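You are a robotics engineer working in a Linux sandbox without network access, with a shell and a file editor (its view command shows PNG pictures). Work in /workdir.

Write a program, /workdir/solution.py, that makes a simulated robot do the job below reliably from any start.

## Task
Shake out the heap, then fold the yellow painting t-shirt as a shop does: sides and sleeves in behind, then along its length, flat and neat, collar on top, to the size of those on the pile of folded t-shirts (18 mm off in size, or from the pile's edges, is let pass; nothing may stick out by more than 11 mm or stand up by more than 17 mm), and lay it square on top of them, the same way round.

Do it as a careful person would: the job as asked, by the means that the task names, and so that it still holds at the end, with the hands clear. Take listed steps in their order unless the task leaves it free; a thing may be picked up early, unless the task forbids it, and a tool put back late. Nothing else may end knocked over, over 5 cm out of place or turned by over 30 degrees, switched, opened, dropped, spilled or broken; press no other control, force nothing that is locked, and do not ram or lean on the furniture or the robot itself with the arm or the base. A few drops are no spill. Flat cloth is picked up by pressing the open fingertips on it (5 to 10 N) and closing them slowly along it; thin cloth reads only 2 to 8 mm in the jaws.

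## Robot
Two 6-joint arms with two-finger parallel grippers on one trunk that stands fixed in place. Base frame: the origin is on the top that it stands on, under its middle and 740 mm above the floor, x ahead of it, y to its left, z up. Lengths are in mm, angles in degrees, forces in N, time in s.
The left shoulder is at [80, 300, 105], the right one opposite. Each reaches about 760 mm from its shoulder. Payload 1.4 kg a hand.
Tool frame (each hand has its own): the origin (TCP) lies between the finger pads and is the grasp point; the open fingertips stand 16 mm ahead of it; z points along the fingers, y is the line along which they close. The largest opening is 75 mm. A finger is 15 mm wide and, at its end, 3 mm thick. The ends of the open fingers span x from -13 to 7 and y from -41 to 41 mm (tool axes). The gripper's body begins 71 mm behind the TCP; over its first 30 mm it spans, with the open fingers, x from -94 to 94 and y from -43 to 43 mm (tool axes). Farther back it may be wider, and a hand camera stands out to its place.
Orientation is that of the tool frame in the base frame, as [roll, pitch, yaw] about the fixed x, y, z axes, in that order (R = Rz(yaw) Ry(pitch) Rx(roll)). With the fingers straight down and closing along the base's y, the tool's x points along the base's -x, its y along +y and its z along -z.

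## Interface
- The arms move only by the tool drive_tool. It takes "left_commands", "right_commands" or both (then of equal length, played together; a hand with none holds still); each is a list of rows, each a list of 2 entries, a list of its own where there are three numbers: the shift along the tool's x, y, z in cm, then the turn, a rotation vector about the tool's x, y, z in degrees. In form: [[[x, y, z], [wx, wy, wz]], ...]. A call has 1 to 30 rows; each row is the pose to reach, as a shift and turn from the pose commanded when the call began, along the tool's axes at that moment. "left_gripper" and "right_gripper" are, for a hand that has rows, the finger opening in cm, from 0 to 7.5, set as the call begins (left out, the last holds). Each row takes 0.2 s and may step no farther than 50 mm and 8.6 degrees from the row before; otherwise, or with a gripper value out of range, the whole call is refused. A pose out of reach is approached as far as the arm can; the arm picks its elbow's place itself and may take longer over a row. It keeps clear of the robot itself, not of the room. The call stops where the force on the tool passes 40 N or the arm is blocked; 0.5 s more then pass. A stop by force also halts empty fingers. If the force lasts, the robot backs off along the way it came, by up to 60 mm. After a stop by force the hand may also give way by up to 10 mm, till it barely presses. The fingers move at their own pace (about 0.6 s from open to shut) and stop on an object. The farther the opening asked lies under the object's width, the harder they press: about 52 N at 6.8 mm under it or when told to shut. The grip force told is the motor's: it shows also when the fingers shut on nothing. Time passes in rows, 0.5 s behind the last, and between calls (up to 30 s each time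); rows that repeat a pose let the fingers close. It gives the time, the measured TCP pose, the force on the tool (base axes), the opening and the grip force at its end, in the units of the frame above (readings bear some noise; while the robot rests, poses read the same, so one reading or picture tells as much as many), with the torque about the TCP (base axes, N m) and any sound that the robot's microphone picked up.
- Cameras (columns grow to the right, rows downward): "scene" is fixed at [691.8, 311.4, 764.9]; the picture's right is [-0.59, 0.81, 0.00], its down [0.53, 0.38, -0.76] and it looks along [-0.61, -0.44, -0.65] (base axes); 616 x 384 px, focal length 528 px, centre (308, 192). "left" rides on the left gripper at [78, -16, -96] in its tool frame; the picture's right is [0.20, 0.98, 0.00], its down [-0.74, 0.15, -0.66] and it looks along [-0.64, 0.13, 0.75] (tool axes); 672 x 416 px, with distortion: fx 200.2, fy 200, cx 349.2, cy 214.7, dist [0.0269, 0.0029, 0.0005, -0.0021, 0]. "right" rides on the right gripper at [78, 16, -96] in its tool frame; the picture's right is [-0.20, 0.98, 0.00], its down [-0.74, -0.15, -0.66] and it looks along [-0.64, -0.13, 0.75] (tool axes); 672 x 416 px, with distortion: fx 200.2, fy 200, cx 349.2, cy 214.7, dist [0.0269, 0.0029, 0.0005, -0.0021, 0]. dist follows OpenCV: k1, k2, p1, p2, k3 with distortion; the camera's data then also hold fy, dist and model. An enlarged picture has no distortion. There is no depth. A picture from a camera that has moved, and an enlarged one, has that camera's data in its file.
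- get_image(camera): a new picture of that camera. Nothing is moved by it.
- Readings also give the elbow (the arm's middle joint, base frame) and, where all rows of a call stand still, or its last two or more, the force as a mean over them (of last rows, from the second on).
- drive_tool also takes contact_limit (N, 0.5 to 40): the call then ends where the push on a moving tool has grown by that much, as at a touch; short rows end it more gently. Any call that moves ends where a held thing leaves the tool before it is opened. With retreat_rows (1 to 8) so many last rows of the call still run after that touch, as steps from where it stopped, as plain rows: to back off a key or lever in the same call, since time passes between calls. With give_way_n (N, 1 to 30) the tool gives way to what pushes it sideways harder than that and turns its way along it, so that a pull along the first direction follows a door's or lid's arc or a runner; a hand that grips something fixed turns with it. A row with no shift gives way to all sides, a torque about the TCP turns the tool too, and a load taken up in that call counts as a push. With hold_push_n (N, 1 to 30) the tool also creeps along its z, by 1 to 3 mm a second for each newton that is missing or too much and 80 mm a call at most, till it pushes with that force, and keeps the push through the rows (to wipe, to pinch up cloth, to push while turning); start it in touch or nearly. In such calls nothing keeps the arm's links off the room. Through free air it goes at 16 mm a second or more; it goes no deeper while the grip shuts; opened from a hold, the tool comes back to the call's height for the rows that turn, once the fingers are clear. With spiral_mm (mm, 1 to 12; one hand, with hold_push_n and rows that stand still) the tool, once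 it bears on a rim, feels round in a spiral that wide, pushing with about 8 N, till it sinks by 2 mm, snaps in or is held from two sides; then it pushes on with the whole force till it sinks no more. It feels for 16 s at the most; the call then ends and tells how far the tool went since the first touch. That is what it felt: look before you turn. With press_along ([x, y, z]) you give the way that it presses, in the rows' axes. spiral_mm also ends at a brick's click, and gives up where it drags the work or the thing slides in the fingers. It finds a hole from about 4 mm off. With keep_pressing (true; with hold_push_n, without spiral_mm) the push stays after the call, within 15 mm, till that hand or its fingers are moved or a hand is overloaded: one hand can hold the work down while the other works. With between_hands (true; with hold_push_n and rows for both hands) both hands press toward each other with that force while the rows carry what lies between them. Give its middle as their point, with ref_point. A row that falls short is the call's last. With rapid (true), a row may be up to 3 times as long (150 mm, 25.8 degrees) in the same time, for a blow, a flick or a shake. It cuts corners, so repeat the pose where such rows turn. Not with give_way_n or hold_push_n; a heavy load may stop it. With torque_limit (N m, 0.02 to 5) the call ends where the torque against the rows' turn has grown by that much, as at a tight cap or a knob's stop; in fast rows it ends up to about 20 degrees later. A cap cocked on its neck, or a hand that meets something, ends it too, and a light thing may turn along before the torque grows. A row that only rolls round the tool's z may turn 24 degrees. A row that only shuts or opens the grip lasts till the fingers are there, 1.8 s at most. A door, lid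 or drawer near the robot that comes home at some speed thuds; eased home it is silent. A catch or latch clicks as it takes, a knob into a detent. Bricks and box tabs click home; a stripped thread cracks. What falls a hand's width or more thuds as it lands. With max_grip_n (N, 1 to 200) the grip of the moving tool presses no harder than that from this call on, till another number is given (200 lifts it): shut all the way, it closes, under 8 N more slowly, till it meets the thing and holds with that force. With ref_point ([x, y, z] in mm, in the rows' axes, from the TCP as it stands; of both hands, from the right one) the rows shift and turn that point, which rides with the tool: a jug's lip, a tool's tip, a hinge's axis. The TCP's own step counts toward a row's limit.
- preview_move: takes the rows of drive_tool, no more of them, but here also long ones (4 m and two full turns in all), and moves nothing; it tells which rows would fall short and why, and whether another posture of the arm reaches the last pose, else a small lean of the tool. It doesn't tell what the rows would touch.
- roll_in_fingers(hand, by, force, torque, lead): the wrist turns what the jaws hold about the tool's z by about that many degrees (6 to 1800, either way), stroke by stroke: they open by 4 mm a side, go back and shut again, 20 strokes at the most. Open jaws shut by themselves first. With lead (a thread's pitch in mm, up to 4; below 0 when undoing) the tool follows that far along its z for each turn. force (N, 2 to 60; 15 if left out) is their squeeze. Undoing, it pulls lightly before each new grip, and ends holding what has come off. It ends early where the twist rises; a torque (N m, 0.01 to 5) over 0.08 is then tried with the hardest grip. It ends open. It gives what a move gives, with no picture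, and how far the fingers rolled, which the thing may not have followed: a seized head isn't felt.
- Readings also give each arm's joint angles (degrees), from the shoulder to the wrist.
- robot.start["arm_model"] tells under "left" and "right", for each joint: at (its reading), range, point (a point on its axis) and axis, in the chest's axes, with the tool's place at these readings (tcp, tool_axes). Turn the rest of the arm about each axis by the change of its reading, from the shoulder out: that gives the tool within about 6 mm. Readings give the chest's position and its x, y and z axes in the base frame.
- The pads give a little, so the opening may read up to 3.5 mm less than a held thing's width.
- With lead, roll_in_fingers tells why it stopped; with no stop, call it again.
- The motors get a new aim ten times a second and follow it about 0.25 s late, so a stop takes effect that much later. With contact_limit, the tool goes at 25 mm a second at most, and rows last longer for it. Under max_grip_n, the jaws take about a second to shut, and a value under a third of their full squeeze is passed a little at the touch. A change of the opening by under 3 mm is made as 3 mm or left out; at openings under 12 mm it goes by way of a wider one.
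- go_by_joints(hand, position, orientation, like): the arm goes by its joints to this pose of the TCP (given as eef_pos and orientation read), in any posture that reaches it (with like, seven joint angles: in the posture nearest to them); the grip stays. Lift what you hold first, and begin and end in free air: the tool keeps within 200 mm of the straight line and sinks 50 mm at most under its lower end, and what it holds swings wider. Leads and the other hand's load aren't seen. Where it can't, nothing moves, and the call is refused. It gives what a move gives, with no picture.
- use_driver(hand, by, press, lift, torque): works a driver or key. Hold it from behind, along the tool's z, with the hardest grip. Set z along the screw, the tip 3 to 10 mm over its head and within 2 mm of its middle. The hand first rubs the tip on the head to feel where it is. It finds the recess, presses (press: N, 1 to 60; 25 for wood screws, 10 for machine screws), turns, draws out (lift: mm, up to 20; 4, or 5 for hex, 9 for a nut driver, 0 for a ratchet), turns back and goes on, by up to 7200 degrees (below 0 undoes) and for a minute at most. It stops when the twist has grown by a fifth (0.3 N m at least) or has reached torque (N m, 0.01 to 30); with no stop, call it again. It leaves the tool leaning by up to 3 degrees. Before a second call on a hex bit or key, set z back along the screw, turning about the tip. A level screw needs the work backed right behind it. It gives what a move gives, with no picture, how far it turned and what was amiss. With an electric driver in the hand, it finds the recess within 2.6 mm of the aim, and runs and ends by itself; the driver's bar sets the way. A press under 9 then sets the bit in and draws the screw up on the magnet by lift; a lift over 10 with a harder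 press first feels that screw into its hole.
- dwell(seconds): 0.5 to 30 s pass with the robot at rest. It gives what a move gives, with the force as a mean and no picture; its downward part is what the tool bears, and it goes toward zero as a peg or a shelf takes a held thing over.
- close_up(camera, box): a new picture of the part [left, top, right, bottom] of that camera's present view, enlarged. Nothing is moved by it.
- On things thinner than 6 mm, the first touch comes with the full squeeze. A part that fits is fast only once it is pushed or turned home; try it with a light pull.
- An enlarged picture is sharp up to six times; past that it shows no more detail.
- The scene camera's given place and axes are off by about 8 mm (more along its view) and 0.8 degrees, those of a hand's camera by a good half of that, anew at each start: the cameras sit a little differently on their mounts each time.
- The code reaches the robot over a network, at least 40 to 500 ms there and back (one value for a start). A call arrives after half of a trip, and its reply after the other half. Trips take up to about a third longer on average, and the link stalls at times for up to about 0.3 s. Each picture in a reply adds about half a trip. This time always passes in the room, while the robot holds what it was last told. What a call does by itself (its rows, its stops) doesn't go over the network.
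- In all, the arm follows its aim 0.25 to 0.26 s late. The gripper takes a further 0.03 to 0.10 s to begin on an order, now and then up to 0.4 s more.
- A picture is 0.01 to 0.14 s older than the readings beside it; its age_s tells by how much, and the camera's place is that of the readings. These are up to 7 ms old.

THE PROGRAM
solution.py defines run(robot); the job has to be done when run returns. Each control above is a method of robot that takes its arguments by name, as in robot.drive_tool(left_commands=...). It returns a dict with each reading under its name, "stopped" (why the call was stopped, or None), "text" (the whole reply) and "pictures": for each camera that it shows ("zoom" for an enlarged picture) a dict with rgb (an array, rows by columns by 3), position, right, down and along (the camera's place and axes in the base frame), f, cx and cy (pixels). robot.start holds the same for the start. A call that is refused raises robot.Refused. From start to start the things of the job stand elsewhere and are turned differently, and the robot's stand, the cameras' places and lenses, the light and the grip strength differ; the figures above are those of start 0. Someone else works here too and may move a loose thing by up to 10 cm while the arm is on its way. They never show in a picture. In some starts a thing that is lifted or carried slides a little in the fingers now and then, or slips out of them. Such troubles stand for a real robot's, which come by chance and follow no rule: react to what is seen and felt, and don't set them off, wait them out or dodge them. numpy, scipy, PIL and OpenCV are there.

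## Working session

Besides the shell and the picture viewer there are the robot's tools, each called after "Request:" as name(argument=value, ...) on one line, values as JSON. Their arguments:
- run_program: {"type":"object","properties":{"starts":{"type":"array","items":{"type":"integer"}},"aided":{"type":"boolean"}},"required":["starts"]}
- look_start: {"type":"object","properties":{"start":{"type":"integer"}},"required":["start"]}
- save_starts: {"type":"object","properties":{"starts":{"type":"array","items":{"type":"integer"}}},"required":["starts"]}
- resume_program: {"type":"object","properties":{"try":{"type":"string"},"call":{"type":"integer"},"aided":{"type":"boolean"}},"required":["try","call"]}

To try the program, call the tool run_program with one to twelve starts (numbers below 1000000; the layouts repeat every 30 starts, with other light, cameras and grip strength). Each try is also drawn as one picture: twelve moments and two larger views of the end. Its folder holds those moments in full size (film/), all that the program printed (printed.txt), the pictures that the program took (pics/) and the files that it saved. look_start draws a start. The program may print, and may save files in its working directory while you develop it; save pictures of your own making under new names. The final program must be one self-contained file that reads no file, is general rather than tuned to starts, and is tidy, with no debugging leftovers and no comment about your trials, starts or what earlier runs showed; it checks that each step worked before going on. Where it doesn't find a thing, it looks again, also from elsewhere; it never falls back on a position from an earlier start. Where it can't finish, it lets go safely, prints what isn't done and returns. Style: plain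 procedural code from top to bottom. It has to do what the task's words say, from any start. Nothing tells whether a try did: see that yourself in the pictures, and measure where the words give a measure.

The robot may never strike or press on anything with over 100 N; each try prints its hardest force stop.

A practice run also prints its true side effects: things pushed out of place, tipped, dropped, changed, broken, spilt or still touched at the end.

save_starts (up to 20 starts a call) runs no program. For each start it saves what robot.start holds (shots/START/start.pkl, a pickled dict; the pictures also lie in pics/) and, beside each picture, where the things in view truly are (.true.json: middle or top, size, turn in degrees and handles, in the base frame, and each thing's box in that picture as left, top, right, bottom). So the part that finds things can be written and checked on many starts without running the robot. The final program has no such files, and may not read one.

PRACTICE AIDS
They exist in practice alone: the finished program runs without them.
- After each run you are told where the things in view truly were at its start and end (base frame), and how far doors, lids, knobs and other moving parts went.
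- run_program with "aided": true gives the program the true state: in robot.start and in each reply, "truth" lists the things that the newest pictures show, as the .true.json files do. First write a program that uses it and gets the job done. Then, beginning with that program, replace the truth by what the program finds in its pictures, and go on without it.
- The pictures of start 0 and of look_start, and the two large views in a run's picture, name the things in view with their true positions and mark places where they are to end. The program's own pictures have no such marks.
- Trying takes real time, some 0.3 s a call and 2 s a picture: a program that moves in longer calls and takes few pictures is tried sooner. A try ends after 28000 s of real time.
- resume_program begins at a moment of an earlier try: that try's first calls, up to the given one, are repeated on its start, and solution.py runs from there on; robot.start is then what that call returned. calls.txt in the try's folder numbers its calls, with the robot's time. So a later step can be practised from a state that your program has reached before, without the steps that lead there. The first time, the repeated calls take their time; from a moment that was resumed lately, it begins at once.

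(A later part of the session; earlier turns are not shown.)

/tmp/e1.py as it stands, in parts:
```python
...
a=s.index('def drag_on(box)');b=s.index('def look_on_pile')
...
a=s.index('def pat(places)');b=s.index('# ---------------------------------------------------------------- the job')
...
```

```bash
cd /workdir; for s in 86 87 68 82 75 76 65 69 73 70 83 85; do echo "=== $s"; grep -E "^(VIEW|half|paint|flaws|body|sleeve|STRIP|length|PACKET|PILE|floor|carry |placed|ONPILE|RESULT|Traceback|END|shift)|STOP|NOTE" runs/031_start$s/log.txt | grep -v "^carry t" | cut -c1-190; done > /tmp/a.txt; wc /tmp/a.txt; head -230 /tmp/a.txt
```

```text
  450  3384 16192 /tmp/a.txt
=== 86
PILE [393. 436.] 9.8 [201.4 232.4] true ([390.0, 431.0, 31.0], 9.0)
PILE [394. 435.] 10.7 [204.4 232.4] true ([390.0, 431.0, 31.0], 9.0)
VIEW 3 heap area 0.14 t 19.0
VIEW 4 one area 0.25 t 41.9
half 173 out 0
VIEW 5 corners area 0.41 t 64.3
half 259 out 0
VIEW 6 corners area 0.30 t 93.4
half 157 in -15
     NOTE right hand out of reach, approached as far as the arm can: row 1 (row 1: the arm can't take that pose from this posture; short by 0.0 mm and 5.0 degrees)
VIEW 7 in area 0.82 t 122.2
paint 940.0
half 197 out -92
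VIEW 8 side area 0.78 t 147.1
half 144 in -15
VIEW 9 in area 0.75 t 174.8
paint 0.0
flaws [146 148 152 161] [59 26] x0 87 425 4.6 -1 [ 2.3 -2.4  0.8  2.6  4.2  0.1]
half 211 out 0
VIEW 10 top area 0.71 t 198.1
half 191 in -15
VIEW 11 in area 0.83 t 225.8
paint 0.0
flaws [172 173 171 168] [77 -3] x0 156 434 0.9 -11 [ 0.4 -0.2 22.  -1.4  0.8  1.1]
half 225 out 0
VIEW 12 top area 0.72 t 249.3
half 176 in -15
VIEW 13 in area 0.86 t 275.9
paint 0.0
flaws [169 173 174 171] [76  4] x0 123 441 0.6 -7 [ 0.4 -0.1  4.5  0.6  0.5  0.7]
half 226 out 0
VIEW 14 top area 0.73 t 298.9
half 175 in -15
VIEW 15 in area 0.87 t 326.1
paint 0.0
flaws [168 173 172 171] [77  5] x0 136 452 0.5 -9 [ 0.5 -0.2  3.8 -1.3  0.5  0.9]
half 229 out 0
VIEW 16 top area 0.71 t 349.8
half 182 in -15
END 375.2 19:03:47
=== 87
PILE [371. 426.] 20.3 [203.6 235.6] true ([368.0, 417.0, 31.0], 17.0)
PILE [371. 426.] 18.6 [205.  231.6] true ([368.0, 417.0, 31.0], 17.0)
VIEW 3 heap area 0.16 t 19.1
VIEW 4 one area 0.25 t 41.5
half 199 out 0
VIEW 5 corners area 0.67 t 64.5
shift [ 264. -198.] [-90.   0.]
VIEW 6 corners area 0.68 t 78.9
shift [ 210. -204.] [-55.   0.]
VIEW 7 corners area 0.69 t 91.6
half 204 out 0
VIEW 8 corners area 0.63 t 116.8
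half 265 out -18
VIEW 9 corners area 0.60 t 140.7
half 247 out 0
VIEW 10 corners area 0.61 t 164.2
half 171 in -15
VIEW 11 in area 0.90 t 196.1
paint 964.0
half 193 out -88
VIEW 12 side area 0.68 t 225.9
shift [388.  68.] [-42. 109.]
VIEW 13 side area 0.74 t 239.1
shift [232. 126.] [-90.   0.]
VIEW 14 side area 0.82 t 252.0
half 154 in -15
VIEW 15 in area 0.84 t 283.1
paint 0.0
flaws [163 167 169 198] [91 58] x0 94 419 0.9 -2 [ 0.9 -0.7  0.4  3.   0.9  0.2]
half 256 out -10
VIEW 16 top area 0.74 t 305.7
half 171 in -15
VIEW 17 in area 0.90 t 331.9
paint 0.0
flaws [170 169 170 169] [46 83] x0 136 450 0.3 -1 [ 0.4 -0.6  0.5 -1.   0.3  0.1]
VIEW 18 body area 0.66 t 369.3
body [ 55 -17] 0 len 459 [[86, 93, 96, 100, 104, 110, 128], [87, 89, 90, 90, 93, 106, 171]] []
VIEW 19 sleeve area 0.58 t 384.3
sleeve left 102 [105 106 104 101  96  96  94]
VIEW 20 sides area 0.50 t 403.8
sleeve right 103 [99 99 97 93 95 93 91]
STRIP [384 -15] -1 [200 247] [  5. 211.]
length 449 held 425 skew 1 end 269 lower 2 1.3
PILE [372. 425.] 18.2 [204.4 231. ] true ([368.0, 417.0, 31.0], 17.0)
VIEW 22 length area 0.26 t 428.9
PACKET [374 -11] 1 [212 223] [8. 8.] 672.0
floor {'left': np.float64(6.248252432103147), 'right': np.float64(-0.5386960746050171)}
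carry {'left': [73.0, -39.0], 'right': [-73.0, -40.0]} size [212. 224.]
placed {'left': [5.0, 0.0], 'right': [-3.0, 2.0]} far 80
ONPILE laid [[26, -19], [25, -24], [8, -2], [10, -1]] size [238 203] off [-2 -8] 1.9 out [10.  7.]
ONPILE patted [[21, -16], [24, -19], [7, 0], [11, 2]] size [238 207] off [-3 -8] 0.6 out [7. 7.]
RESULT 1.9136008444611363 492.6
ONPILE patted [[22, -17], [24, -19], [7, 1], [10, 2]] size [238 207] off [-2 -9] 0.6 out [7. 6.]
END 516.4 19:09:25
=== 68
PILE [335. 460.] 1.5 [198.4 224.8] true ([331.0, 463.0, 31.0], 1.0)
PILE [336. 457.] 2.5 [194.4 225. ] true ([331.0, 463.0, 31.0], 1.0)
VIEW 3 heap area 0.15 t 18.8
VIEW 4 one area 0.22 t 40.6
half 180 out 0
VIEW 5 corners area 0.42 t 64.0
half 192 out 0
VIEW 6 corners area 0.78 t 90.1
shift [256. 204.] [-55.   0.]
VIEW 7 corners area 0.78 t 103.9
shift [208. 204.] [-55.   0.]
VIEW 8 corners area 0.78 t 116.6
half 169 in -15
VIEW 9 in area 0.77 t 145.2
paint 656.0
VIEW 10 one area 0.37 t 167.0
half 258 out 0
VIEW 11 corners area 0.45 t 189.6
half 255 out 0
VIEW 12 corners area 0.55 t 214.3
half 169 in -15
VIEW 13 in area 0.88 t 241.6
paint 872.0
half 200 out -95
VIEW 14 side area 0.73 t 267.6
shift [360.  78.] [ 0. 65.]
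VIEW 15 side area 0.78 t 280.7
half 158 in -15
VIEW 16 in area 0.73 t 307.4
paint 0.0
flaws [155 155 157 159] [ 1 31] x0 102 424 4.5 1 [ 1.6 -1.9 11.8  2.6  4.1  0.1]
half 163 out 0
VIEW 17 top area 0.77 t 329.8
half 150 in -15
END 358.9 18:59:37
=== 82
PILE [335. 446.] -10.5 [190. 250.] true ([334.0, 450.0, 31.0], -21.0)
PILE [340. 456.] -21.3 [203.6 234.8] true ([334.0, 450.0, 31.0], -21.0)
VIEW 3 heap area 0.16 t 20.1
VIEW 4 one area 0.15 t 33.5
VIEW 5 one area 0.25 t 56.8
half 189 in -15
VIEW 6 in area 0.48 t 84.8
half 122 in -15
VIEW 7 in area 0.60 t 111.8
paint 0.0
flaws [128 158 171 188] [32 18] x0 85 417 3.0 6 [ 3.8 -0.5  1.2  3.1  2.7  0.6]
half 255 out 0
VIEW 8 top area 0.47 t 138.2
half 135 in -15
VIEW 9 in area 0.78 t 167.5
half 168 in -15
VIEW 10 in area 0.71 t 199.2
paint 1104.0
half 162 out -57
VIEW 11 side area 0.66 t 225.6
half 181 in -15
VIEW 12 in area 0.56 t 252.7
paint 0.0
flaws [159 148 144 159] [33 -4] x0 122 342 10.5 -11 [ 2.4 -1.7 22.   8.3  9.5  1.1]
half 211 out 0
VIEW 13 top area 0.70 t 278.1
half 183 in -15
     NOTE left hand out of reach, approached as far as the arm can: row 1 (row 1: the arm can't take that pose from this posture; short by 0.0 mm and 3.0 degrees)
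VIEW 14 in area 0.87 t 312.1
paint 0.0
flaws [174 175 174 173] [40 34] x0 139 429 0.9 -2 [ 0.1 -0.1  0.6  0.3  0.8  0.2]
VIEW 15 body area 0.71 t 346.4
body [ 70 -22] -2 len 472 [[105, 108, 109, 112, 115, 116, 130], [98, 102, 105, 110, 116, 129, 140]] []
VIEW 16 sleeve area 0.62 t 361.8
sleeve left 101 [113 112 108 106 104 101  99]
VIEW 17 sides area 0.57 t 376.7
sleeve right 96 [105 107 109 111 114 116 115]
STRIP [405 -32] -6 [222 268] [ 12. 209.]
length 464 held 433 skew 0 end 277 lower 8 5.1
PILE [341. 455.] -22.4 [201.6 234.2] true ([334.0, 450.0, 31.0], -21.0)
VIEW 19 length area 0.30 t 403.3
PACKET [363 -34] -3 [234 231] [9. 6.] 932.0
END 406.7 19:02:12
=== 75
PILE [324. 344.] 25.6 [207.8 226.6] true ([329.0, 342.0, 31.0], 27.0)
PILE [325. 345.] 27.4 [206.8 230.4] true ([329.0, 342.0, 31.0], 27.0)
VIEW 3 heap area 0.15 t 25.6
VIEW 4 one area 0.26 t 51.6
half 204 out -50
VIEW 5 corners area 0.54 t 79.9
half 220 out -66
VIEW 6 corners area 0.62 t 109.7
half 191 in -70
VIEW 7 in area 0.90 t 142.9
paint 1160.0
VIEW 8 one area 0.28 t 168.3
half 246 out -91
VIEW 9 corners area 0.51 t 195.7
half 192 out -38
     NOTE right hand out of reach, approached as far as the arm can: row 7 (row 7: joint 4 at its end (1 is at the shoulder); short by 33.0 mm and 12.0 degrees)
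VIEW 10 corners area 0.71 t 231.3
half 235 out -80
VIEW 11 corners area 0.72 t 265.3
shift [228.  74.] [-55.   0.]
VIEW 12 corners area 0.73 t 281.3
half 155 out -1
     NOTE right hand out of reach, approached as far as the arm can: row 6 (row 6: joint 4 at its end (1 is at the shoulder); short by 44.0 mm and 15.0 degrees)
VIEW 13 corners area 0.58 t 315.4
half 235 out -80
VIEW 14 corners area 0.62 t 348.7
half 168 in -70
END 377.1 19:01:32
=== 76
PILE [330. 447.] -14.9 [197.6 228.4] true ([325.0, 445.0, 31.0], -16.0)
PILE [329. 445.] -15.7 [196.  223.2] true ([325.0, 445.0, 31.0], -16.0)
VIEW 3 heap area 0.14 t 23.0
VIEW 4 one area 0.23 t 46.7
half 199 out 0
VIEW 5 corners area 0.29 t 72.9
half 187 out 0
VIEW 6 corners area 0.58 t 107.1
half 197 in -15
VIEW 7 in area 0.67 t 138.7
paint 0.0
flaws [181 190 190 186] [-3  1] x0 182 366 0.5 13 [-0.6  1.5 22.   1.9  0.5  1.3]
half 205 out 0
VIEW 8 top area 0.57 t 166.4
half 194 in -15
VIEW 9 in area 0.82 t 201.7
paint 0.0
flaws [218 228 220 223] [0 1] x0 174 385 2.5 3 [-3.7  5.2 22.   1.   2.3  0.3]
half 235 out 0
VIEW 10 top area 0.56 t 228.1
half 215 out 0
VIEW 11 corners area 0.68 t 256.7
half 224 out 0
VIEW 12 corners area 0.46 t 284.1
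```

```bash
cd /workdir && tail -n +231 /tmp/a.txt; cat tools/sheet.py
```

```text
half 160 in -15
VIEW 13 in area 0.82 t 311.2
paint 0.0
flaws [157 159 163 162] [32 67] x0 104 441 1.3 12 [ 1.4 -1.3  0.7  1.3  1.2  1.2]
half 254 out 0
VIEW 14 top area 0.66 t 338.2
half 166 in -15
END 363.8 19:03:32
=== 65
PILE [376. 435.] -0.1 [202.8 233.8] true ([380.0, 424.0, 31.0], -1.0)
PILE [376. 434.] -2.4 [201.8 232.2] true ([380.0, 424.0, 31.0], -1.0)
VIEW 3 heap area 0.17 t 24.2
VIEW 4 one area 0.24 t 49.8
half 206 out 0
VIEW 5 corners area 0.35 t 78.1
half 248 out 0
VIEW 6 corners area 0.63 t 106.1
shift [382.  28.] [   0. -155.]
VIEW 7 corners area 0.52 t 123.2
half 116 in -15
     NOTE left hand out of reach, approached as far as the arm can: row 1 (row 1: the arm can't take that pose from this posture; short by 0.0 mm and 3.0 degrees)
VIEW 8 in area 0.81 t 153.5
paint 764.0
VIEW 9 one area 0.35 t 178.5
half 252 out 0
VIEW 10 corners area 0.47 t 205.9
half 216 out 0
VIEW 11 corners area 0.78 t 235.1
shift [ 296. -116.] [-47.  61.]
VIEW 12 corners area 0.73 t 250.9
shift [ 236. -166.] [-90.   0.]
VIEW 13 corners area 0.78 t 266.8
half 134 in -15
VIEW 14 in area 0.81 t 302.7
paint 700.0
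half 177 out -72
VIEW 15 side area 0.73 t 331.8
shift [296.  98.] [-82. 106.]
VIEW 16 side area 0.81 t 348.0
shift [212. 198.] [-55.   0.]
VIEW 17 side area 0.82 t 362.7
END 385.8 18:59:37
=== 69
PILE [360. 426.] 5.2 [199.  235.8] true ([368.0, 426.0, 31.0], 4.0)
PILE [358. 423.] 12.7 [194.8 240.2] true ([368.0, 426.0, 31.0], 4.0)
VIEW 3 heap area 0.17 t 19.0
VIEW 4 one area 0.28 t 40.5
half 224 out 0
VIEW 5 corners area 0.62 t 67.4
half 187 in -15
     NOTE left hand out of reach, approached as far as the arm can: row 1 (row 1: the arm can't take that pose from this posture; short by 0.0 mm and 4.0 degrees)
VIEW 6 in area 0.80 t 96.9
paint 684.0
half 149 out -44
VIEW 7 side area 0.72 t 121.3
half 145 in -15
VIEW 8 in area 0.73 t 148.9
paint 0.0
flaws [147 148 156 165] [60 25] x0 93 419 5.3 -11 [ 2.2 -2.   0.9  3.   4.8  1.1]
half 217 out 0
VIEW 9 top area 0.71 t 171.7
     NOTE left hand out of reach, approached as far as the arm can: row 12 (row 12: the arm would meet the other arm; short by 3.0 mm and 3.0 degrees)
VIEW 10 top area 0.71 t 179.9
half 169 in -15
VIEW 11 in area 0.91 t 207.4
paint 0.0
flaws [169 176 175 175] [97 23] x0 127 445 0.0 -5 [0.4 0.  0.9 0.  0.  0.5]
VIEW 12 body area 0.66 t 241.1
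body [62 -8] -2 len 451 [[95, 92, 94, 98, 100, 106, 176], [88, 92, 98, 100, 102, 115, 141]] []
VIEW 13 sleeve area 0.56 t 255.9
sleeve left 97 [96 95 91 88 95 98 92]
VIEW 14 sides area 0.50 t 270.4
sleeve right 100 [109 109 108 107 104 105 104]
STRIP [385 -28] -1 [203 239] [  9. 227.]
length 452 held 431 skew 2 end 244 lower -4 -3.6
PILE [361. 426.] 5.2 [198.2 235.6] true ([368.0, 426.0, 31.0], 4.0)
VIEW 16 length area 0.28 t 300.8
PACKET [334 -22] -4 [210 243] [8. 6.] 744.0
floor {'left': np.float64(1.9740871589828508), 'right': np.float64(-3.2469212905950418)}
carry {'left': [68.0, -38.0], 'right': [-71.0, -41.0]} size [210. 244.]
placed {'left': [5.0, -1.0], 'right': [-3.0, 1.0]} far 105
ONPILE laid [[14, 11], [25, 20], [-3, 10], [6, 14]] size [219 262] off [-7  2] 0.3 out [7. 5.]
ONPILE patted [[12, 13], [27, 18], [-1, 12], [9, 16]] size [222 262] off [-6  1] -0.6 out [7. 5.]
RESULT 1.5965189768729606 365.9
ONPILE patted [[12, 13], [27, 20], [-1, 13], [9, 17]] size [222 264] off [-7  1] -0.8 out [6. 5.]
END 390.1 19:02:04
=== 73
PILE [366. 345.] -11.6 [197.6 229. ] true ([368.0, 339.0, 31.0], -13.0)
PILE [368. 345.] -11.4 [197.2 229.6] true ([368.0, 339.0, 31.0], -13.0)
VIEW 3 heap area 0.16 t 23.4
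VIEW 4 one area 0.24 t 47.4
half 229 out -48
VIEW 5 corners area 0.55 t 77.0
half 167 out 0
VIEW 6 corners area 0.57 t 104.5
half 211 out -30
VIEW 7 corners area 0.72 t 135.7
shift [ 248. -180.] [-90.   0.]
VIEW 8 corners area 0.75 t 151.5
half 216 out -35
VIEW 9 corners area 0.55 t 177.6
half 164 out 0
VIEW 10 corners area 0.64 t 205.5
half 187 in -44
VIEW 11 in area 0.69 t 236.9
half 133 out 0
VIEW 12 corners area 0.62 t 266.9
VIEW 13 one area 0.30 t 297.3
half 255 out -74
VIEW 14 corners area 0.40 t 325.9
half 173 in -44
END 354.0 19:00:36
=== 70
PILE [313. 402.] 10.7 [201.4 230.4] true ([310.0, 400.0, 31.0], 10.0)
VIEW 2 heap area 0.15 t 16.2
VIEW 3 one area 0.28 t 43.1
half 215 out 0
VIEW 4 corners area 0.45 t 68.1
half 265 out -28
VIEW 5 corners area 0.42 t 99.8
half 164 in -15
VIEW 6 in area 0.93 t 132.1
paint 0.0
flaws [163 167 170 171] [ 37 100] x0 120 466 0.1 6 [ 0.8 -0.5  0.6 -1.1  0.1  0.6]
VIEW 7 body area 0.75 t 164.7
body [ 65 -39] 6 len 467 [[99, 107, 111, 117, 120, 126, 145], [79, 90, 101, 111, 122, 137, 189]] []
VIEW 8 sleeve area 0.63 t 180.1
sleeve left 100 [102 101  99  97  96  93  90]
VIEW 9 sides area 0.52 t 200.1
sleeve right 103 [100 100 101 102 105 108 108]
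STRIP [394  -8] 3 [202 255] [ 11. 202.]
length 455 held 434 skew 8 end 265 lower -3 -0.1
PILE [313. 402.] 10.7 [201.  231.8] true ([310.0, 400.0, 31.0], 10.0)
VIEW 11 length area 0.27 t 230.8
PACKET [359 -10] 9 [214 230] [8. 6.] 724.0
floor {'left': np.float64(-0.5896952166907106), 'right': np.float64(6.841327844451694)}
carry {'left': [69.0, -38.0], 'right': [-67.0, -41.0]} size [214. 230.]
placed {'left': [5.0, 0.0], 'right': [0.0, 1.0]} far 105
ONPILE laid [[30, -14], [13, -3], [0, 8], [3, -2]] size [219 220] off [ 2 -4] 5.6 out [10.  4.]
ONPILE patted [[27, -7], [16, 0], [2, 13], [0, 3]] size [219 231] off [ 2 -4] 3.0 out [9. 5.]
RESULT 1.6065259896777373 298.1
ONPILE patted [[27, -7], [15, 0], [1, 13], [0, 3]] size [218 231] off [ 2 -4] 3.0 out [9. 5.]
VIEW 15 one area 0.40 t 329.3
half 248 out -12
END 355.2 19:00:15
=== 83
PILE [359. 372.] 21.1 [204.8 229. ] true ([359.0, 364.0, 31.0], 21.0)
PILE [359. 372.] 21.8 [203.8 229.6] true ([359.0, 364.0, 31.0], 21.0)
VIEW 3 heap area 0.16 t 24.7
VIEW 4 one area 0.25 t 49.6
half 169 out 0
VIEW 5 corners area 0.39 t 79.6
half 261 out -71
VIEW 6 corners area 0.65 t 107.7
half 172 in -35
VIEW 7 in area 0.83 t 139.2
paint 916.0
half 143 out -38
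VIEW 8 side area 0.67 t 167.7
half 154 in -35
VIEW 9 in area 0.83 t 197.4
paint 0.0
flaws [160 167 168 168] [86 24] x0 126 429 2.2 -2 [ 1.1 -0.8  0.9  1.3  2.   0.2]
half 241 out -51
VIEW 10 top area 0.61 t 225.0
half 176 in -35
VIEW 11 in area 0.76 t 255.1
paint 0.0
flaws [171 174 180 214] [64 32] x0 158 378 0.5 0 [0.2 0.4 0.7 2.8 0.5 0. ]
half 245 out -55
VIEW 12 top area 0.70 t 281.8
half 168 in -35
VIEW 13 in area 0.87 t 312.4
paint 0.0
flaws [175 176 176 176] [53 39] x0 153 417 0.1 2 [-0.1  0.   0.6  0.2  0.1  0.2]
VIEW 14 body area 0.67 t 358.5
body [ 72 -33] 0 len 456 [[87, 95, 99, 103, 106, 116, 161], [96, 94, 90, 97, 116, 134, 161]] []
VIEW 15 sleeve area 0.59 t 375.9
sleeve left 101 [103 104 104 103 100 100 100]
VIEW 16 sides area 0.49 t 392.7
sleeve right 100 [90 90 92 92 92 92 88]
STRIP [399 -24] 0 [199 246] [ 10. 217.]
length 450 held 423 skew -5 end 279 lower 7 3.3
PILE [358. 373.] 21.5 [206.2 231.6] true ([359.0, 364.0, 31.0], 21.0)
VIEW 18 length area 0.25 t 427.0
PACKET [366 -25] -3 [202 225] [9. 4.] 732.0
floor {'left': np.float64(5.080529789310923), 'right': np.float64(-3.269345349225958)}
carry {'left': [65.0, -44.0], 'right': [-65.0, -42.0]} size [202. 226.]
placed {'left': [6.0, -2.0], 'right': [-1.0, -1.0]} far 105
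ONPILE laid [[26, -16], [13, 4], [5, 6], [-10, 0]] size [220 215] off [ 7 -6] -0.4 out [14. 19.]
ONPILE patted [[25, -9], [14, 8], [5, 9], [-9, 3]] size [221 228] off [ 6 -4] -0.8 out [ 9. 17.]
RESULT 1.5416563897630082 504.7
ONPILE patted [[25, -9], [14, 8], [5, 10], [-9, 4]] size [221 228] off [ 6 -4] -0.7 out [ 9. 15.]
END 532.6 19:09:59
=== 85
PILE [337. 323.] -10.6 [190.6 232.4] true ([333.0, 325.0, 31.0], -16.0)
PILE [338. 320.] -14.6 [195.6 218.4] true ([333.0, 325.0, 31.0], -16.0)
VIEW 3 heap area 0.14 t 24.6
VIEW 4 one area 0.14 t 40.1
VIEW 5 one area 0.24 t 65.2
half 232 out -79
VIEW 6 corners area 0.61 t 93.4
half 184 in -70
VIEW 7 in area 0.78 t 121.8
paint 496.0
half 196 out -91
VIEW 8 side area 0.68 t 151.5
VIEW 9 one area 0.23 t 177.4
half 160 out -7
VIEW 10 corners area 0.54 t 208.3
half 200 out -47
VIEW 11 corners area 0.67 t 238.5
half 243 out -90
VIEW 12 corners area 0.56 t 269.6
half 253 out -100
VIEW 13 corners area 0.39 t 298.4
half 197 out -44
VIEW 14 corners area 0.72 t 327.9
half 157 in -70
END 357.5 19:01:37
"""sheet.py run [starts] : one row of plan views per start"""
import sys,glob,cv2,numpy as np,os
run=sys.argv[1];W=int(os.environ.get('W',200));first=int(os.environ.get('F',0));last=int(os.environ.get('L',99))
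ds=sorted(glob.glob(f'/workdir/runs/{run}_start*'),key=lambda d:int(d.split('start')[-1].split('_')[0]))
if sys.argv[2:]: ds=[d for d in ds if d.split('start')[-1].split('_')[0] in sys.argv[2:]]
rows=[]
for d in ds:
    fs=sorted(glob.glob(d+'/[0-9][0-9]_*.png'));fs=fs[first:last]
    r=[]
    for f in fs:
        im=cv2.imread(f);im=cv2.resize(im,(W,int(W*.825)),interpolation=cv2.INTER_AREA)
        cv2.putText(im,d.split('start')[-1]+' '+os.path.basename(f)[:-4],(2,11),0,.4,(0,0,0),3);cv2.putText(im,d.split('start')[-1]+' '+os.path.basename(f)[:-4],(2,11),0,.4,(255,255,255),1);r.append(im)
    rows.append(r)
if os.environ.get('C'):
    c=int(os.environ['C']);a=sum(rows,[]);rows=[a[i:i+c] for i in range(0,len(a),c)]
n=max(map(len,rows));z=np.zeros((int(W*.825),W,3),np.uint8)
cv2.imwrite('/workdir/view/a.png',np.vstack([np.hstack(r+[z]*(n-len(r))) for r in rows if r]))
```

```bash
cd /workdir && W=135 F=0 L=15 python tools/sheet.py 031 86 87 68 82 75 76 65 69 73 70 83 85
```

```text
(no output)
```

View /workdir/view/a.png

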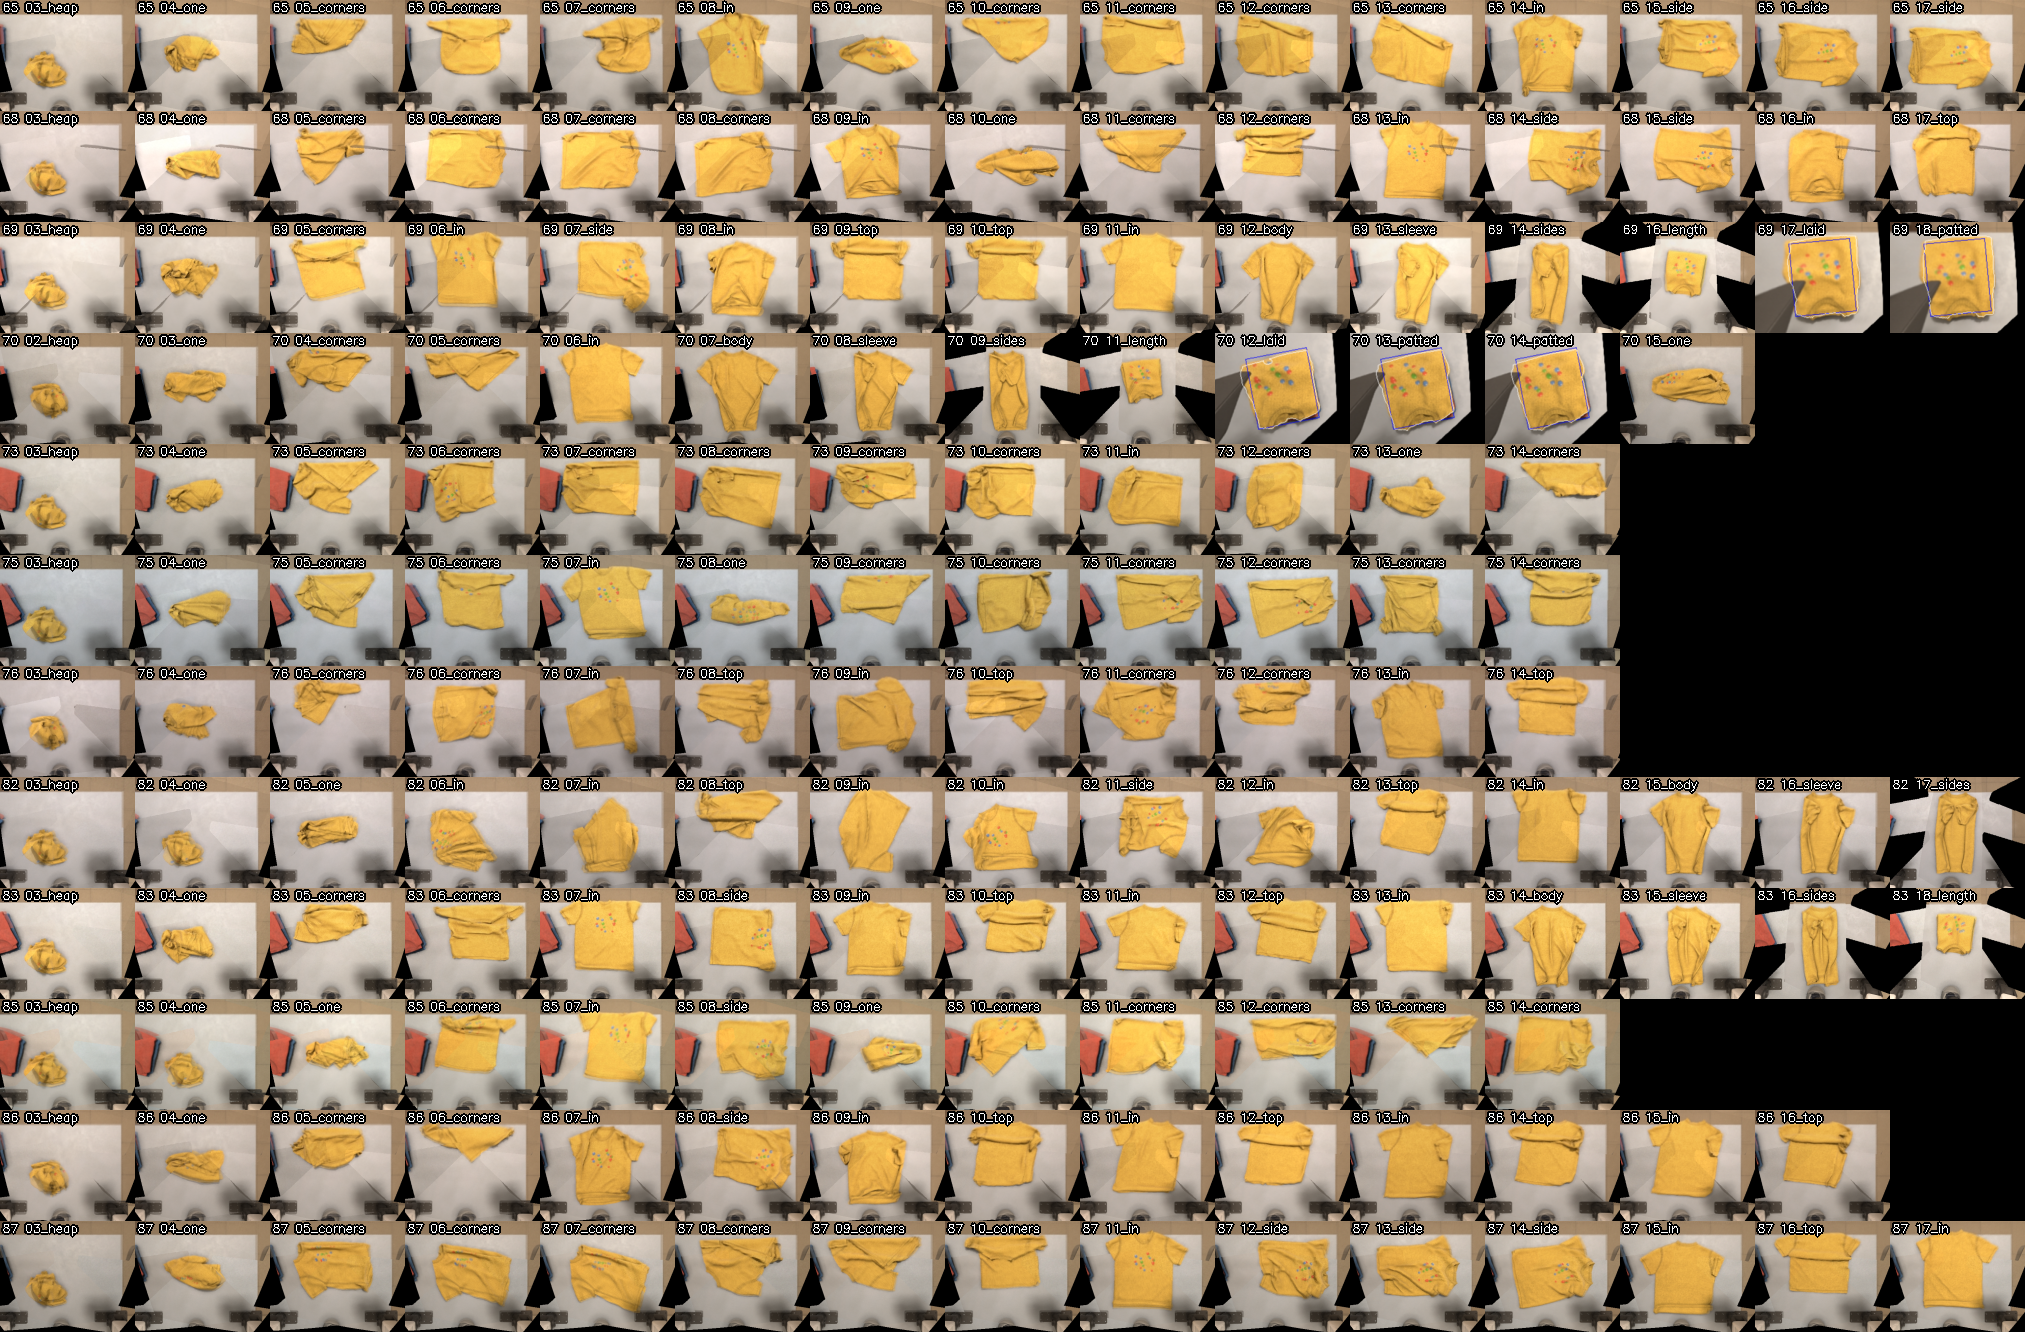

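```bash
cd /workdir && p(){ awk "/^VIEW $2 /{f=1} /^VIEW $3 /{f=0} f" runs/031_start$1/log.txt | cut -c1-220; }; echo 65; p 65 8 9; echo 68; p 68 9 10; echo 75; p 75 7 8; echo 85; p 85 8 9
```

```text
65
VIEW 8 in area 0.81 t 153.5
   T [[148, 100, 2], [164, -153, 7], [491, -183, 9], [462, 180, 1]] [559, 23, 10] 0.77 37.0
paint 764.0
aside t=156.8/1060 | r [ 381 -452  328] e[ 1  1 -2]/0 tilt45 F[ 2 -1  4] o74.7 g0 c443 
over t=159.4/1063 | l [437 197  95] e[-1  0 -4]/0 tilt3 F[0 0 0] o45.9 g0 c486 
press t=161.1/1068 | l [437 198  19] e[-1  0 -4]/0 tilt3 F[-1 -1  5] o45.9 g0 c486 
shut t=163.2/1088 | l [435 196  20] e[ 2  2 -5]/1 tilt3 F[ 5 -2  6] o4.4 g59 c486 
up t=167.3/1130 | l [ 311 -174  503] e[ 1 -2  4]/1 tilt94 F[-2  3 -4] o4.4 g59 c151 
shake t=169.7/1158 | l [ 312 -176  505] e[1 0 3]/1 tilt95 F[-1  1 -2] o4.4 g59 c150 
lay t=173.5/1209 | l [322 160  27] e[-2  0 -1]/1 tilt3 F[-4  2  1] o4.1 g59 c433 
open t=174.7/1219 | l [321 161  26] e[-1 -1  0]/0 tilt2 F[1 0 0] o36.3 g0 c433 
off t=175.9/1226 | l [321 163  96] e[ 0 -2  0]/0 tilt2 F[ 2 -2  0] o36.3 g0 c432 
look t=178.5/1228 | l [333 160 428] e[ 3  0 -2]/0 tilt56 F[-2  0 -4] o75.1 g0 | r [ 350 -162  395] e[-1  1 -1]/1 tilt50 F[-2  1 -5] o74.7 g0 c255 
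REG [0.  7.2] [[], [7.0]]
68
VIEW 9 in area 0.77 t 145.2
   T [[162, 122, 12], [148, -175, 24], [499, -116, 5], [425, 256, 11]] [531, 31, 2] 0.77 30.0
paint 656.0
aside t=147.6/965 | r [ 387 -450  329] e[-5  0 -3]/0 tilt45 F[-3  1 -3] o75.0 g0 c446 
over t=149.8/967 | l [418 240  92] e[ 4  0 -1]/0 tilt4 F[-3  0 -1] o46.0 g0 c503 
press t=151.2/972 | l [424 240  18] e[-3  0 -3]/0 tilt3 F[ 6  0 10] o46.0 g0 c503 
shut t=152.9/988 | l [422 238  19] e[-1  2 -4]/1 tilt4 F[-3  0  5] o2.5 g57 c503 
up t=156.7/1028 | l [ 316 -174  502] e[-2 -2  4]/1 tilt93 F[ 2 -1  4] o2.5 g57 c151 
shake t=158.9/1042 | l [ 315 -176  502] e[-1  0  4]/1 tilt93 F[-3  4 -6] o2.5 g57 c149 
lay t=162.7/1083 | l [323 162  27] e[-3 -2 -1]/0 tilt3 F[ 0 -1  1] o2.3 g58 c431 
open t=163.7/1091 | l [324 162  27] e[-4 -2 -1]/0 tilt3 F[1 0 0] o36.3 g0 c432 
off t=164.7/1097 | l [325 162  96] e[-1  0  1]/0 tilt3 F[-1  1 -2] o36.3 g0 c430 
look t=167.0/1099 | l [342 161 426] e[-6 -1  0]/1 tilt57 F[0 0 1] o75.0 g0 | r [ 352 -163  394] e[-2  1  0]/0 tilt50 F[ 1 -1  2] o75.0 g0 c256 
REG [  6.2 -15. ] [[7.0, 5.0, 6.0], [-15.0]]
75
VIEW 7 in area 0.90 t 142.9
   T [[160, 70, 2], [169, -246, 10], [532, -283, 11], [452, 213, 5]] [573, -12, -35] 0.89 29.0
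paint 1160.0
aside t=146.5/1046 | l [383 450 328] e[-1  0 -2]/0 tilt45 F[-1 -1  0] o74.5 g0 | r [ 351 -163  390] e[-2  2  4]/1 tilt50 F[-1 -1 -2] o75.1 g0 c442 
over t=149.1/1049 | r [ 523 -267   82] e[-5 -3  9]/1 tilt9 F[-7 -1 -4] o44.7 g0 c509 
press t=150.8/1055 | r [ 512 -270   18] e[ 7  1 -3]/1 tilt4 F[ 6  1 14] o44.7 g0 c509 
shut t=153.0/1075 | r [ 509 -267   17] e[11 -3 -2]/2 tilt4 F[ 2  2 13] o3.2 g60 c509 
up t=156.8/1115 | r [314  53 507] e[-2  4  4]/1 tilt84 F[-3 -2 -6] o2.9 g60 c265 
shake t=159.3/1144 | r [312  52 507] e[0 5 4]/1 tilt84 F[-1 -2 -5] o2.9 g60 c265 
lay t=163.1/1196 | r [ 315 -282   23] e[5 2 3]/1 tilt4 F[ 2 -1  1] o2.9 g60 c509 
open t=164.4/1209 | r [ 314 -284   23] e[6 4 3]/1 tilt3 F[ 3  0 -1] o36.0 g0 c510 
off t=165.6/1218 | r [ 309 -286   90] e[5 3 3]/1 tilt3 F[-2  0 -2] o36.0 g0 c509 
look t=168.3/1220 | l [338 160 428] e[-2  0 -1]/0 tilt56 F[-1 -1 -3] o74.5 g0 | r [ 348 -167  391] e[0 6 3]/1 tilt50 F[-1  1 -3] o75.1 g0 c262 
REG [0. 4.] [[], [4.0]]
85
VIEW 8 side area 0.68 t 151.5
   T [[480, 83, 2], [208, 85, 11], [255, -170, 1], [479, -276, 3]] [301, -246, 2] 0.7 37.0
aside t=155.2/1130 | l [383 450 325] e[-1  1  1]/0 tilt45 F[2 1 3] o74.8 g0 c442 
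over t=157.4/1132 | r [ 214 -262   94] e[ 0  3 -3]/0 tilt1 F[1 0 2] o46.4 g0 c439 
press t=159.1/1139 | r [ 212 -259   18] e[ 2 -1 -3]/0 tilt1 F[ 0 -2 13] o46.4 g0 c438 
shut t=161.2/1165 | r [ 209 -257   18] e[ 4 -2 -3]/1 tilt0 F[-2 -1  8] o4.4 g54 c437 
up t=165.9/1228 | r [310  53 508] e[1 4 3]/1 tilt83 F[-1 -3 -6] o4.2 g54 c263 
shake t=168.3/1256 | r [312  55 508] e[-1  2  3]/1 tilt83 F[-1 -3 -5] o4.2 g54 c262 
lay t=172.1/1300 | r [ 318 -279   26] e[ 2 -1  0]/1 tilt1 F[1 1 2] o4.2 g54 c505 
open t=173.3/1314 | r [ 318 -279   26] e[ 2 -1  0]/0 tilt1 F[-2  0  0] o36.1 g0 c505 
off t=174.5/1322 | r [ 317 -279   96] e[1 0 0]/1 tilt1 F[2 1 0] o36.1 g0 c504 
look t=177.4/1324 | l [335 158 427] e[ 1  2 -1]/0 tilt56 F[-2  0 -5] o74.8 g0 | r [ 349 -165  396] e[ 0  3 -1]/0 tilt50 F[1 0 1] o75.0 g0 c257 
REG [0.  1.2] [[], [1.0]]
```

```bash
cd /workdir && ls runs/031_start87 runs/031_start87/pics | head -80; grep -E "TC|ONPILE|^   T " runs/031_start{87,69,70,83}/log.txt | grep -B1 -A3 ONPILE | cut -c1-220 | head -70; cat tools/snaps.py
```

```text
runs/031_start87:
01_pile.pkl
02_pile.pkl
03_heap.pkl
03_heap.png
04_one.pkl
04_one.png
05_corners.pkl
05_corners.png
06_corners.pkl
06_corners.png
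07_corners.pkl
07_corners.png
08_corners.pkl
08_corners.png
09_corners.pkl
09_corners.png
10_corners.pkl
10_corners.png
11_in.pkl
11_in.png
12_side.pkl
12_side.png
13_side.pkl
13_side.png
14_side.pkl
14_side.png
15_in.pkl
15_in.png
16_top.pkl
16_top.png
17_in.pkl
17_in.png
18_body.pkl
18_body.png
19_sleeve.pkl
19_sleeve.png
20_sides.pkl
20_sides.png
20_st_sides.pkl
21_pile.pkl
22_length.pkl
22_length.png
22_st_length.pkl
23_laid.pkl
23_laid.png
24_patted.pkl
24_patted.png
25_patted.pkl
25_patted.png
calls.txt
film
film.png
log.txt
pics
printed.txt
snap1_over.jpg
snap1_over.pk
snap2_scooped.jpg
snap2_scooped.pk
snap3_carry.jpg
snap3_carry.pk
snap4_carry.jpg
snap4_carry.pk
snap5_carry.jpg
snap5_carry.pk
snap6_carry.jpg
snap6_carry.pk
solution.py

runs/031_start87/pics:
000_left.json
000_left.png
000_right.json
000_right.png
000_scene.json
000_scene.png
002_left.json
002_left.png
003_right.json
runs/031_start87/log.txt:   T [[276, -10, 15], [268, 45, 15], [350, 47, 9], [377, -125, 1]] [263, 0, 10] 0.28 47.0
runs/031_start87/log.txt:ONPILE laid [[26, -19], [25, -24], [8, -2], [10, -1]] size [238 203] off [-2 -8] 1.9 out [10.  7.]
runs/031_start87/log.txt:   T [[287, 389, 52], [259, 441, 47], [329, 474, 52], [404, 337, 42]] [267, 397, 50] 0.26 87.0
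runs/031_start87/log.txt:   TC [[-102, 78], [125, 93], [113, -89], [-99, -92]] red [368.0, 417.0, 31.0] 17.0 top 87.0
runs/031_start87/log.txt:   T [[287, 389, 52], [259, 441, 47], [329, 473, 52], [404, 337, 42]] [267, 397, 50] 0.27 86.0
--
runs/031_start87/log.txt:   T [[283, 388, 51], [258, 441, 48], [325, 477, 54], [406, 339, 42]] [264, 395, 46] 0.27 75.0
runs/031_start87/log.txt:ONPILE patted [[21, -16], [24, -19], [7, 0], [11, 2]] size [238 207] off [-3 -8] 0.6 out [7. 7.]
runs/031_start87/log.txt:   T [[283, 388, 51], [258, 441, 48], [325, 477, 54], [406, 339, 42]] [264, 395, 46] 0.27 75.0
runs/031_start87/log.txt:   TC [[-113, 70], [121, 96], [116, -94], [-98, -100]] red [368.0, 417.0, 31.0] 17.0 top 75.0
runs/031_start87/log.txt:ONPILE patted [[22, -17], [24, -19], [7, 1], [10, 2]] size [238 207] off [-2 -9] 0.6 out [7. 6.]
runs/031_start87/log.txt:   T [[283, 388, 51], [258, 441, 48], [325, 477, 54], [406, 339, 42]] [264, 395, 46] 0.27 75.0
runs/031_start87/log.txt:   TC [[-113, 70], [121, 96], [116, -94], [-98, -100]] red [368.0, 417.0, 31.0] 17.0 top 75.0
runs/031_start69/log.txt:   T [[220, -2, 2], [202, 74, 1], [323, 96, 1], [152, 18, 3]] [278, 170, 2] 0.17 127.0
--
runs/031_start69/log.txt:   T [[278, -29, 17], [340, 43, 12], [325, 28, 8], [299, -64, 12]] [210, -9, 2] 0.3 41.0
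runs/031_start69/log.txt:ONPILE laid [[14, 11], [25, 20], [-3, 10], [6, 14]] size [219 262] off [-7  2] 0.3 out [7. 5.]
runs/031_start69/log.txt:   T [[338, 312, 33], [375, 495, 60], [359, 478, 56], [342, 378, 43]] [247, 411, 40] 0.32 89.0
runs/031_start69/log.txt:   TC [[-119, 120], [103, 120], [98, -108], [-103, -122]] red [368.0, 426.0, 31.0] 4.0 top 89.0
runs/031_start69/log.txt:   T [[339, 311, 33], [375, 495, 60], [359, 478, 56], [343, 377, 43]] [247, 411, 40] 0.33 89.0
--
runs/031_start69/log.txt:   T [[339, 311, 33], [374, 496, 58], [358, 477, 55], [343, 378, 44]] [244, 410, 35] 0.33 81.0
runs/031_start69/log.txt:ONPILE patted [[12, 13], [27, 18], [-1, 12], [9, 16]] size [222 262] off [-6  1] -0.6 out [7. 5.]
runs/031_start69/log.txt:   T [[339, 311, 33], [374, 496, 58], [358, 477, 55], [343, 378, 44]] [244, 410, 35] 0.33 81.0
runs/031_start69/log.txt:   TC [[-119, 123], [103, 125], [98, -114], [-105, -128]] red [368.0, 426.0, 31.0] 4.0 top 81.0
runs/031_start69/log.txt:ONPILE patted [[12, 13], [27, 20], [-1, 13], [9, 17]] size [222 264] off [-7  1] -0.8 out [6. 5.]
runs/031_start69/log.txt:   T [[339, 311, 33], [374, 496, 58], [358, 477, 55], [343, 378, 44]] [244, 410, 35] 0.33 81.0
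runs/031_start69/log.txt:   TC [[-119, 123], [103, 125], [98, -114], [-105, -128]] red [368.0, 426.0, 31.0] 4.0 top 81.0
runs/031_start70/log.txt:   T [[250, 142, 2], [268, 66, 1], [147, 44, 1], [318, 122, 3]] [192, -30, 2] 0.17 128.0
--
runs/031_start70/log.txt:   T [[297, -38, 8], [290, 13, 13], [306, 34, 9], [329, -80, 9]] [248, -11, 2] 0.28 39.0
runs/031_start70/log.txt:ONPILE laid [[30, -14], [13, -3], [0, 8], [3, -2]] size [219 220] off [ 2 -4] 5.6 out [10.  4.]
runs/031_start70/log.txt:   T [[256, 371, 50], [243, 425, 54], [257, 446, 50], [291, 331, 54]] [200, 388, 49] 0.28 85.0
runs/031_start70/log.txt:   TC [[-97, 112], [125, 96], [98, -117], [-97, -91]] red [309.0, 395.0, 31.0] 10.0 top 85.0
runs/031_start70/log.txt:   T [[256, 371, 50], [243, 425, 54], [257, 446, 50], [291, 331, 53]] [200, 388, 49] 0.28 82.0
--
runs/031_start70/log.txt:   T [[255, 371, 50], [242, 425, 52], [257, 447, 50], [291, 332, 52]] [193, 389, 49] 0.29 74.0
runs/031_start70/log.txt:ONPILE patted [[27, -7], [16, 0], [2, 13], [0, 3]] size [219 231] off [ 2 -4] 3.0 out [9. 5.]
runs/031_start70/log.txt:   T [[255, 371, 50], [242, 425, 52], [257, 447, 50], [291, 332, 52]] [193, 389, 49] 0.29 74.0
runs/031_start70/log.txt:   TC [[-95, 115], [122, 101], [98, -122], [-96, -95]] red [309.0, 395.0, 31.0] 10.0 top 74.0
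runs/031_start70/log.txt:ONPILE patted [[27, -7], [15, 0], [1, 13], [0, 3]] size [218 231] off [ 2 -4] 3.0 out [9. 5.]
runs/031_start70/log.txt:   T [[255, 371, 50], [242, 425, 52], [257, 447, 50], [291, 332, 52]] [193, 389, 49] 0.29 74.0
runs/031_start70/log.txt:   TC [[-95, 115], [122, 101], [98, -122], [-96, -95]] red [309.0, 395.0, 31.0] 10.0 top 74.0
runs/031_start70/log.txt:   T [[320, -220, 21], [401, -236, 2], [342, -29, 1], [237, 39, 1]] [347, 63, 3] 0.4 61.0
--
runs/031_start83/log.txt:   T [[273, -56, 12], [310, 1, 24], [345, 48, 11], [351, -82, 17]] [253, -19, 2] 0.27 38.0
runs/031_start83/log.txt:ONPILE laid [[26, -16], [13, 4], [5, 6], [-10, 0]] size [220 215] off [ 7 -6] -0.4 out [14. 19.]
runs/031_start83/log.txt:   T [[324, 279, 43], [292, 372, 71], [302, 427, 52], [413, 325, 49]] [263, 330, 46] 0.27 91.0
runs/031_start83/log.txt:   TC [[-107, 118], [123, 95], [98, -105], [-80, -103]] red [359.0, 364.0, 31.0] 21.0 top 91.0
runs/031_start83/log.txt:   T [[324, 279, 43], [292, 372, 71], [303, 428, 52], [413, 324, 49]] [263, 330, 46] 0.27 85.0
--
runs/031_start83/log.txt:   T [[324, 278, 43], [290, 371, 66], [303, 429, 51], [414, 325, 48]] [261, 331, 47] 0.28 75.0
runs/031_start83/log.txt:ONPILE patted [[25, -9], [14, 8], [5, 9], [-9, 3]] size [221 228] off [ 6 -4] -0.8 out [ 9. 17.]
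runs/031_start83/log.txt:   T [[324, 278, 43], [290, 371, 66], [303, 429, 51], [414, 325, 48]] [261, 331, 47] 0.28 75.0
runs/031_start83/log.txt:   TC [[-106, 119], [121, 101], [108, -97], [-80, -104]] red [359.0, 364.0, 31.0] 21.0 top 75.0
runs/031_start83/log.txt:ONPILE patted [[25, -9], [14, 8], [5, 10], [-9, 4]] size [221 228] off [ 6 -4] -0.7 out [ 9. 15.]
runs/031_start83/log.txt:   T [[324, 278, 43], [290, 371, 66], [303, 429, 51], [414, 325, 48]] [261, 331, 47] 0.28 75.0
runs/031_start83/log.txt:   TC [[-106, 119], [121, 101], [108, -97], [-80, -104]] red [359.0, 364.0, 31.0] 21.0 top 75.0
import sys,glob,cv2,numpy as np
d=sorted(glob.glob('/workdir/runs/%s_*'%sys.argv[1]))[0]
ims=[]
for f in sorted(glob.glob(d+'/snap*.png')):
    im=cv2.imread(f);im=np.hstack([im[20:380,100:600],im[20:380,772:1272]]);im=cv2.resize(im,None,fx=.8,fy=.8,interpolation=cv2.INTER_AREA)
    cv2.putText(im,f.split('/')[-1],(2,14),0,.5,(0,0,255),1);ims.append(im)
e=[cv2.resize(cv2.imread(f),(350,288),interpolation=cv2.INTER_CUBIC) for f in sorted(glob.glob(d+'/[0-9][0-9]_*.png'))]
for i in range(0,len(e),2):
    c=np.zeros((288,800,3),np.uint8)
    for j,x in enumerate(e[i:i+2]): c[:,400*j:400*j+350]=x
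    ims.append(c)
if len(ims)%2: ims.append(ims[0]*0)
cv2.imwrite('/workdir/view/a.png',np.vstack([np.hstack(ims[i:i+2]) for i in range(0,len(ims),2)]))
```

```bash
cd /workdir && cat > tools/endv.py <<'E'
import sys,glob,cv2,numpy as np
rows=[]
for s in sys.argv[2:]:
    d=glob.glob('/workdir/runs/%s_start%s'%(sys.argv[1],s))[0]
    r=[]
    for n,crop in (('sides',(40,320,80,320)),('length',(50,260,110,320)),('laid',None),('patted',None)):
        fs=sorted(glob.glob(d+'/[0-9][0-9]_%s.png'%n))
        if not fs: r.append(np.zeros((400,440,3),np.uint8));continue
        im=cv2.imread(fs[0])
        if crop: im=im[crop[0]:crop[1],crop[2]:crop[3]]
        k=400/im.shape[0];im=cv2.resize(im,None,fx=k,fy=k,interpolation=cv2.INTER_CUBIC)
        c=np.zeros((400,440,3),np.uint8);w=min(440,im.shape[1]);o=(im.shape[1]-w)//2;c[:,:w]=im[:400,o:o+w]
        cv2.putText(c,s+' '+n,(2,14),0,.5,(0,0,255),1);r.append(c)
    rows.append(np.hstack(r))
cv2.imwrite('/workdir/view/a.png',np.vstack(rows))
E
python tools/endv.py 031 87 69 70 83
```

```text
(no output)
```

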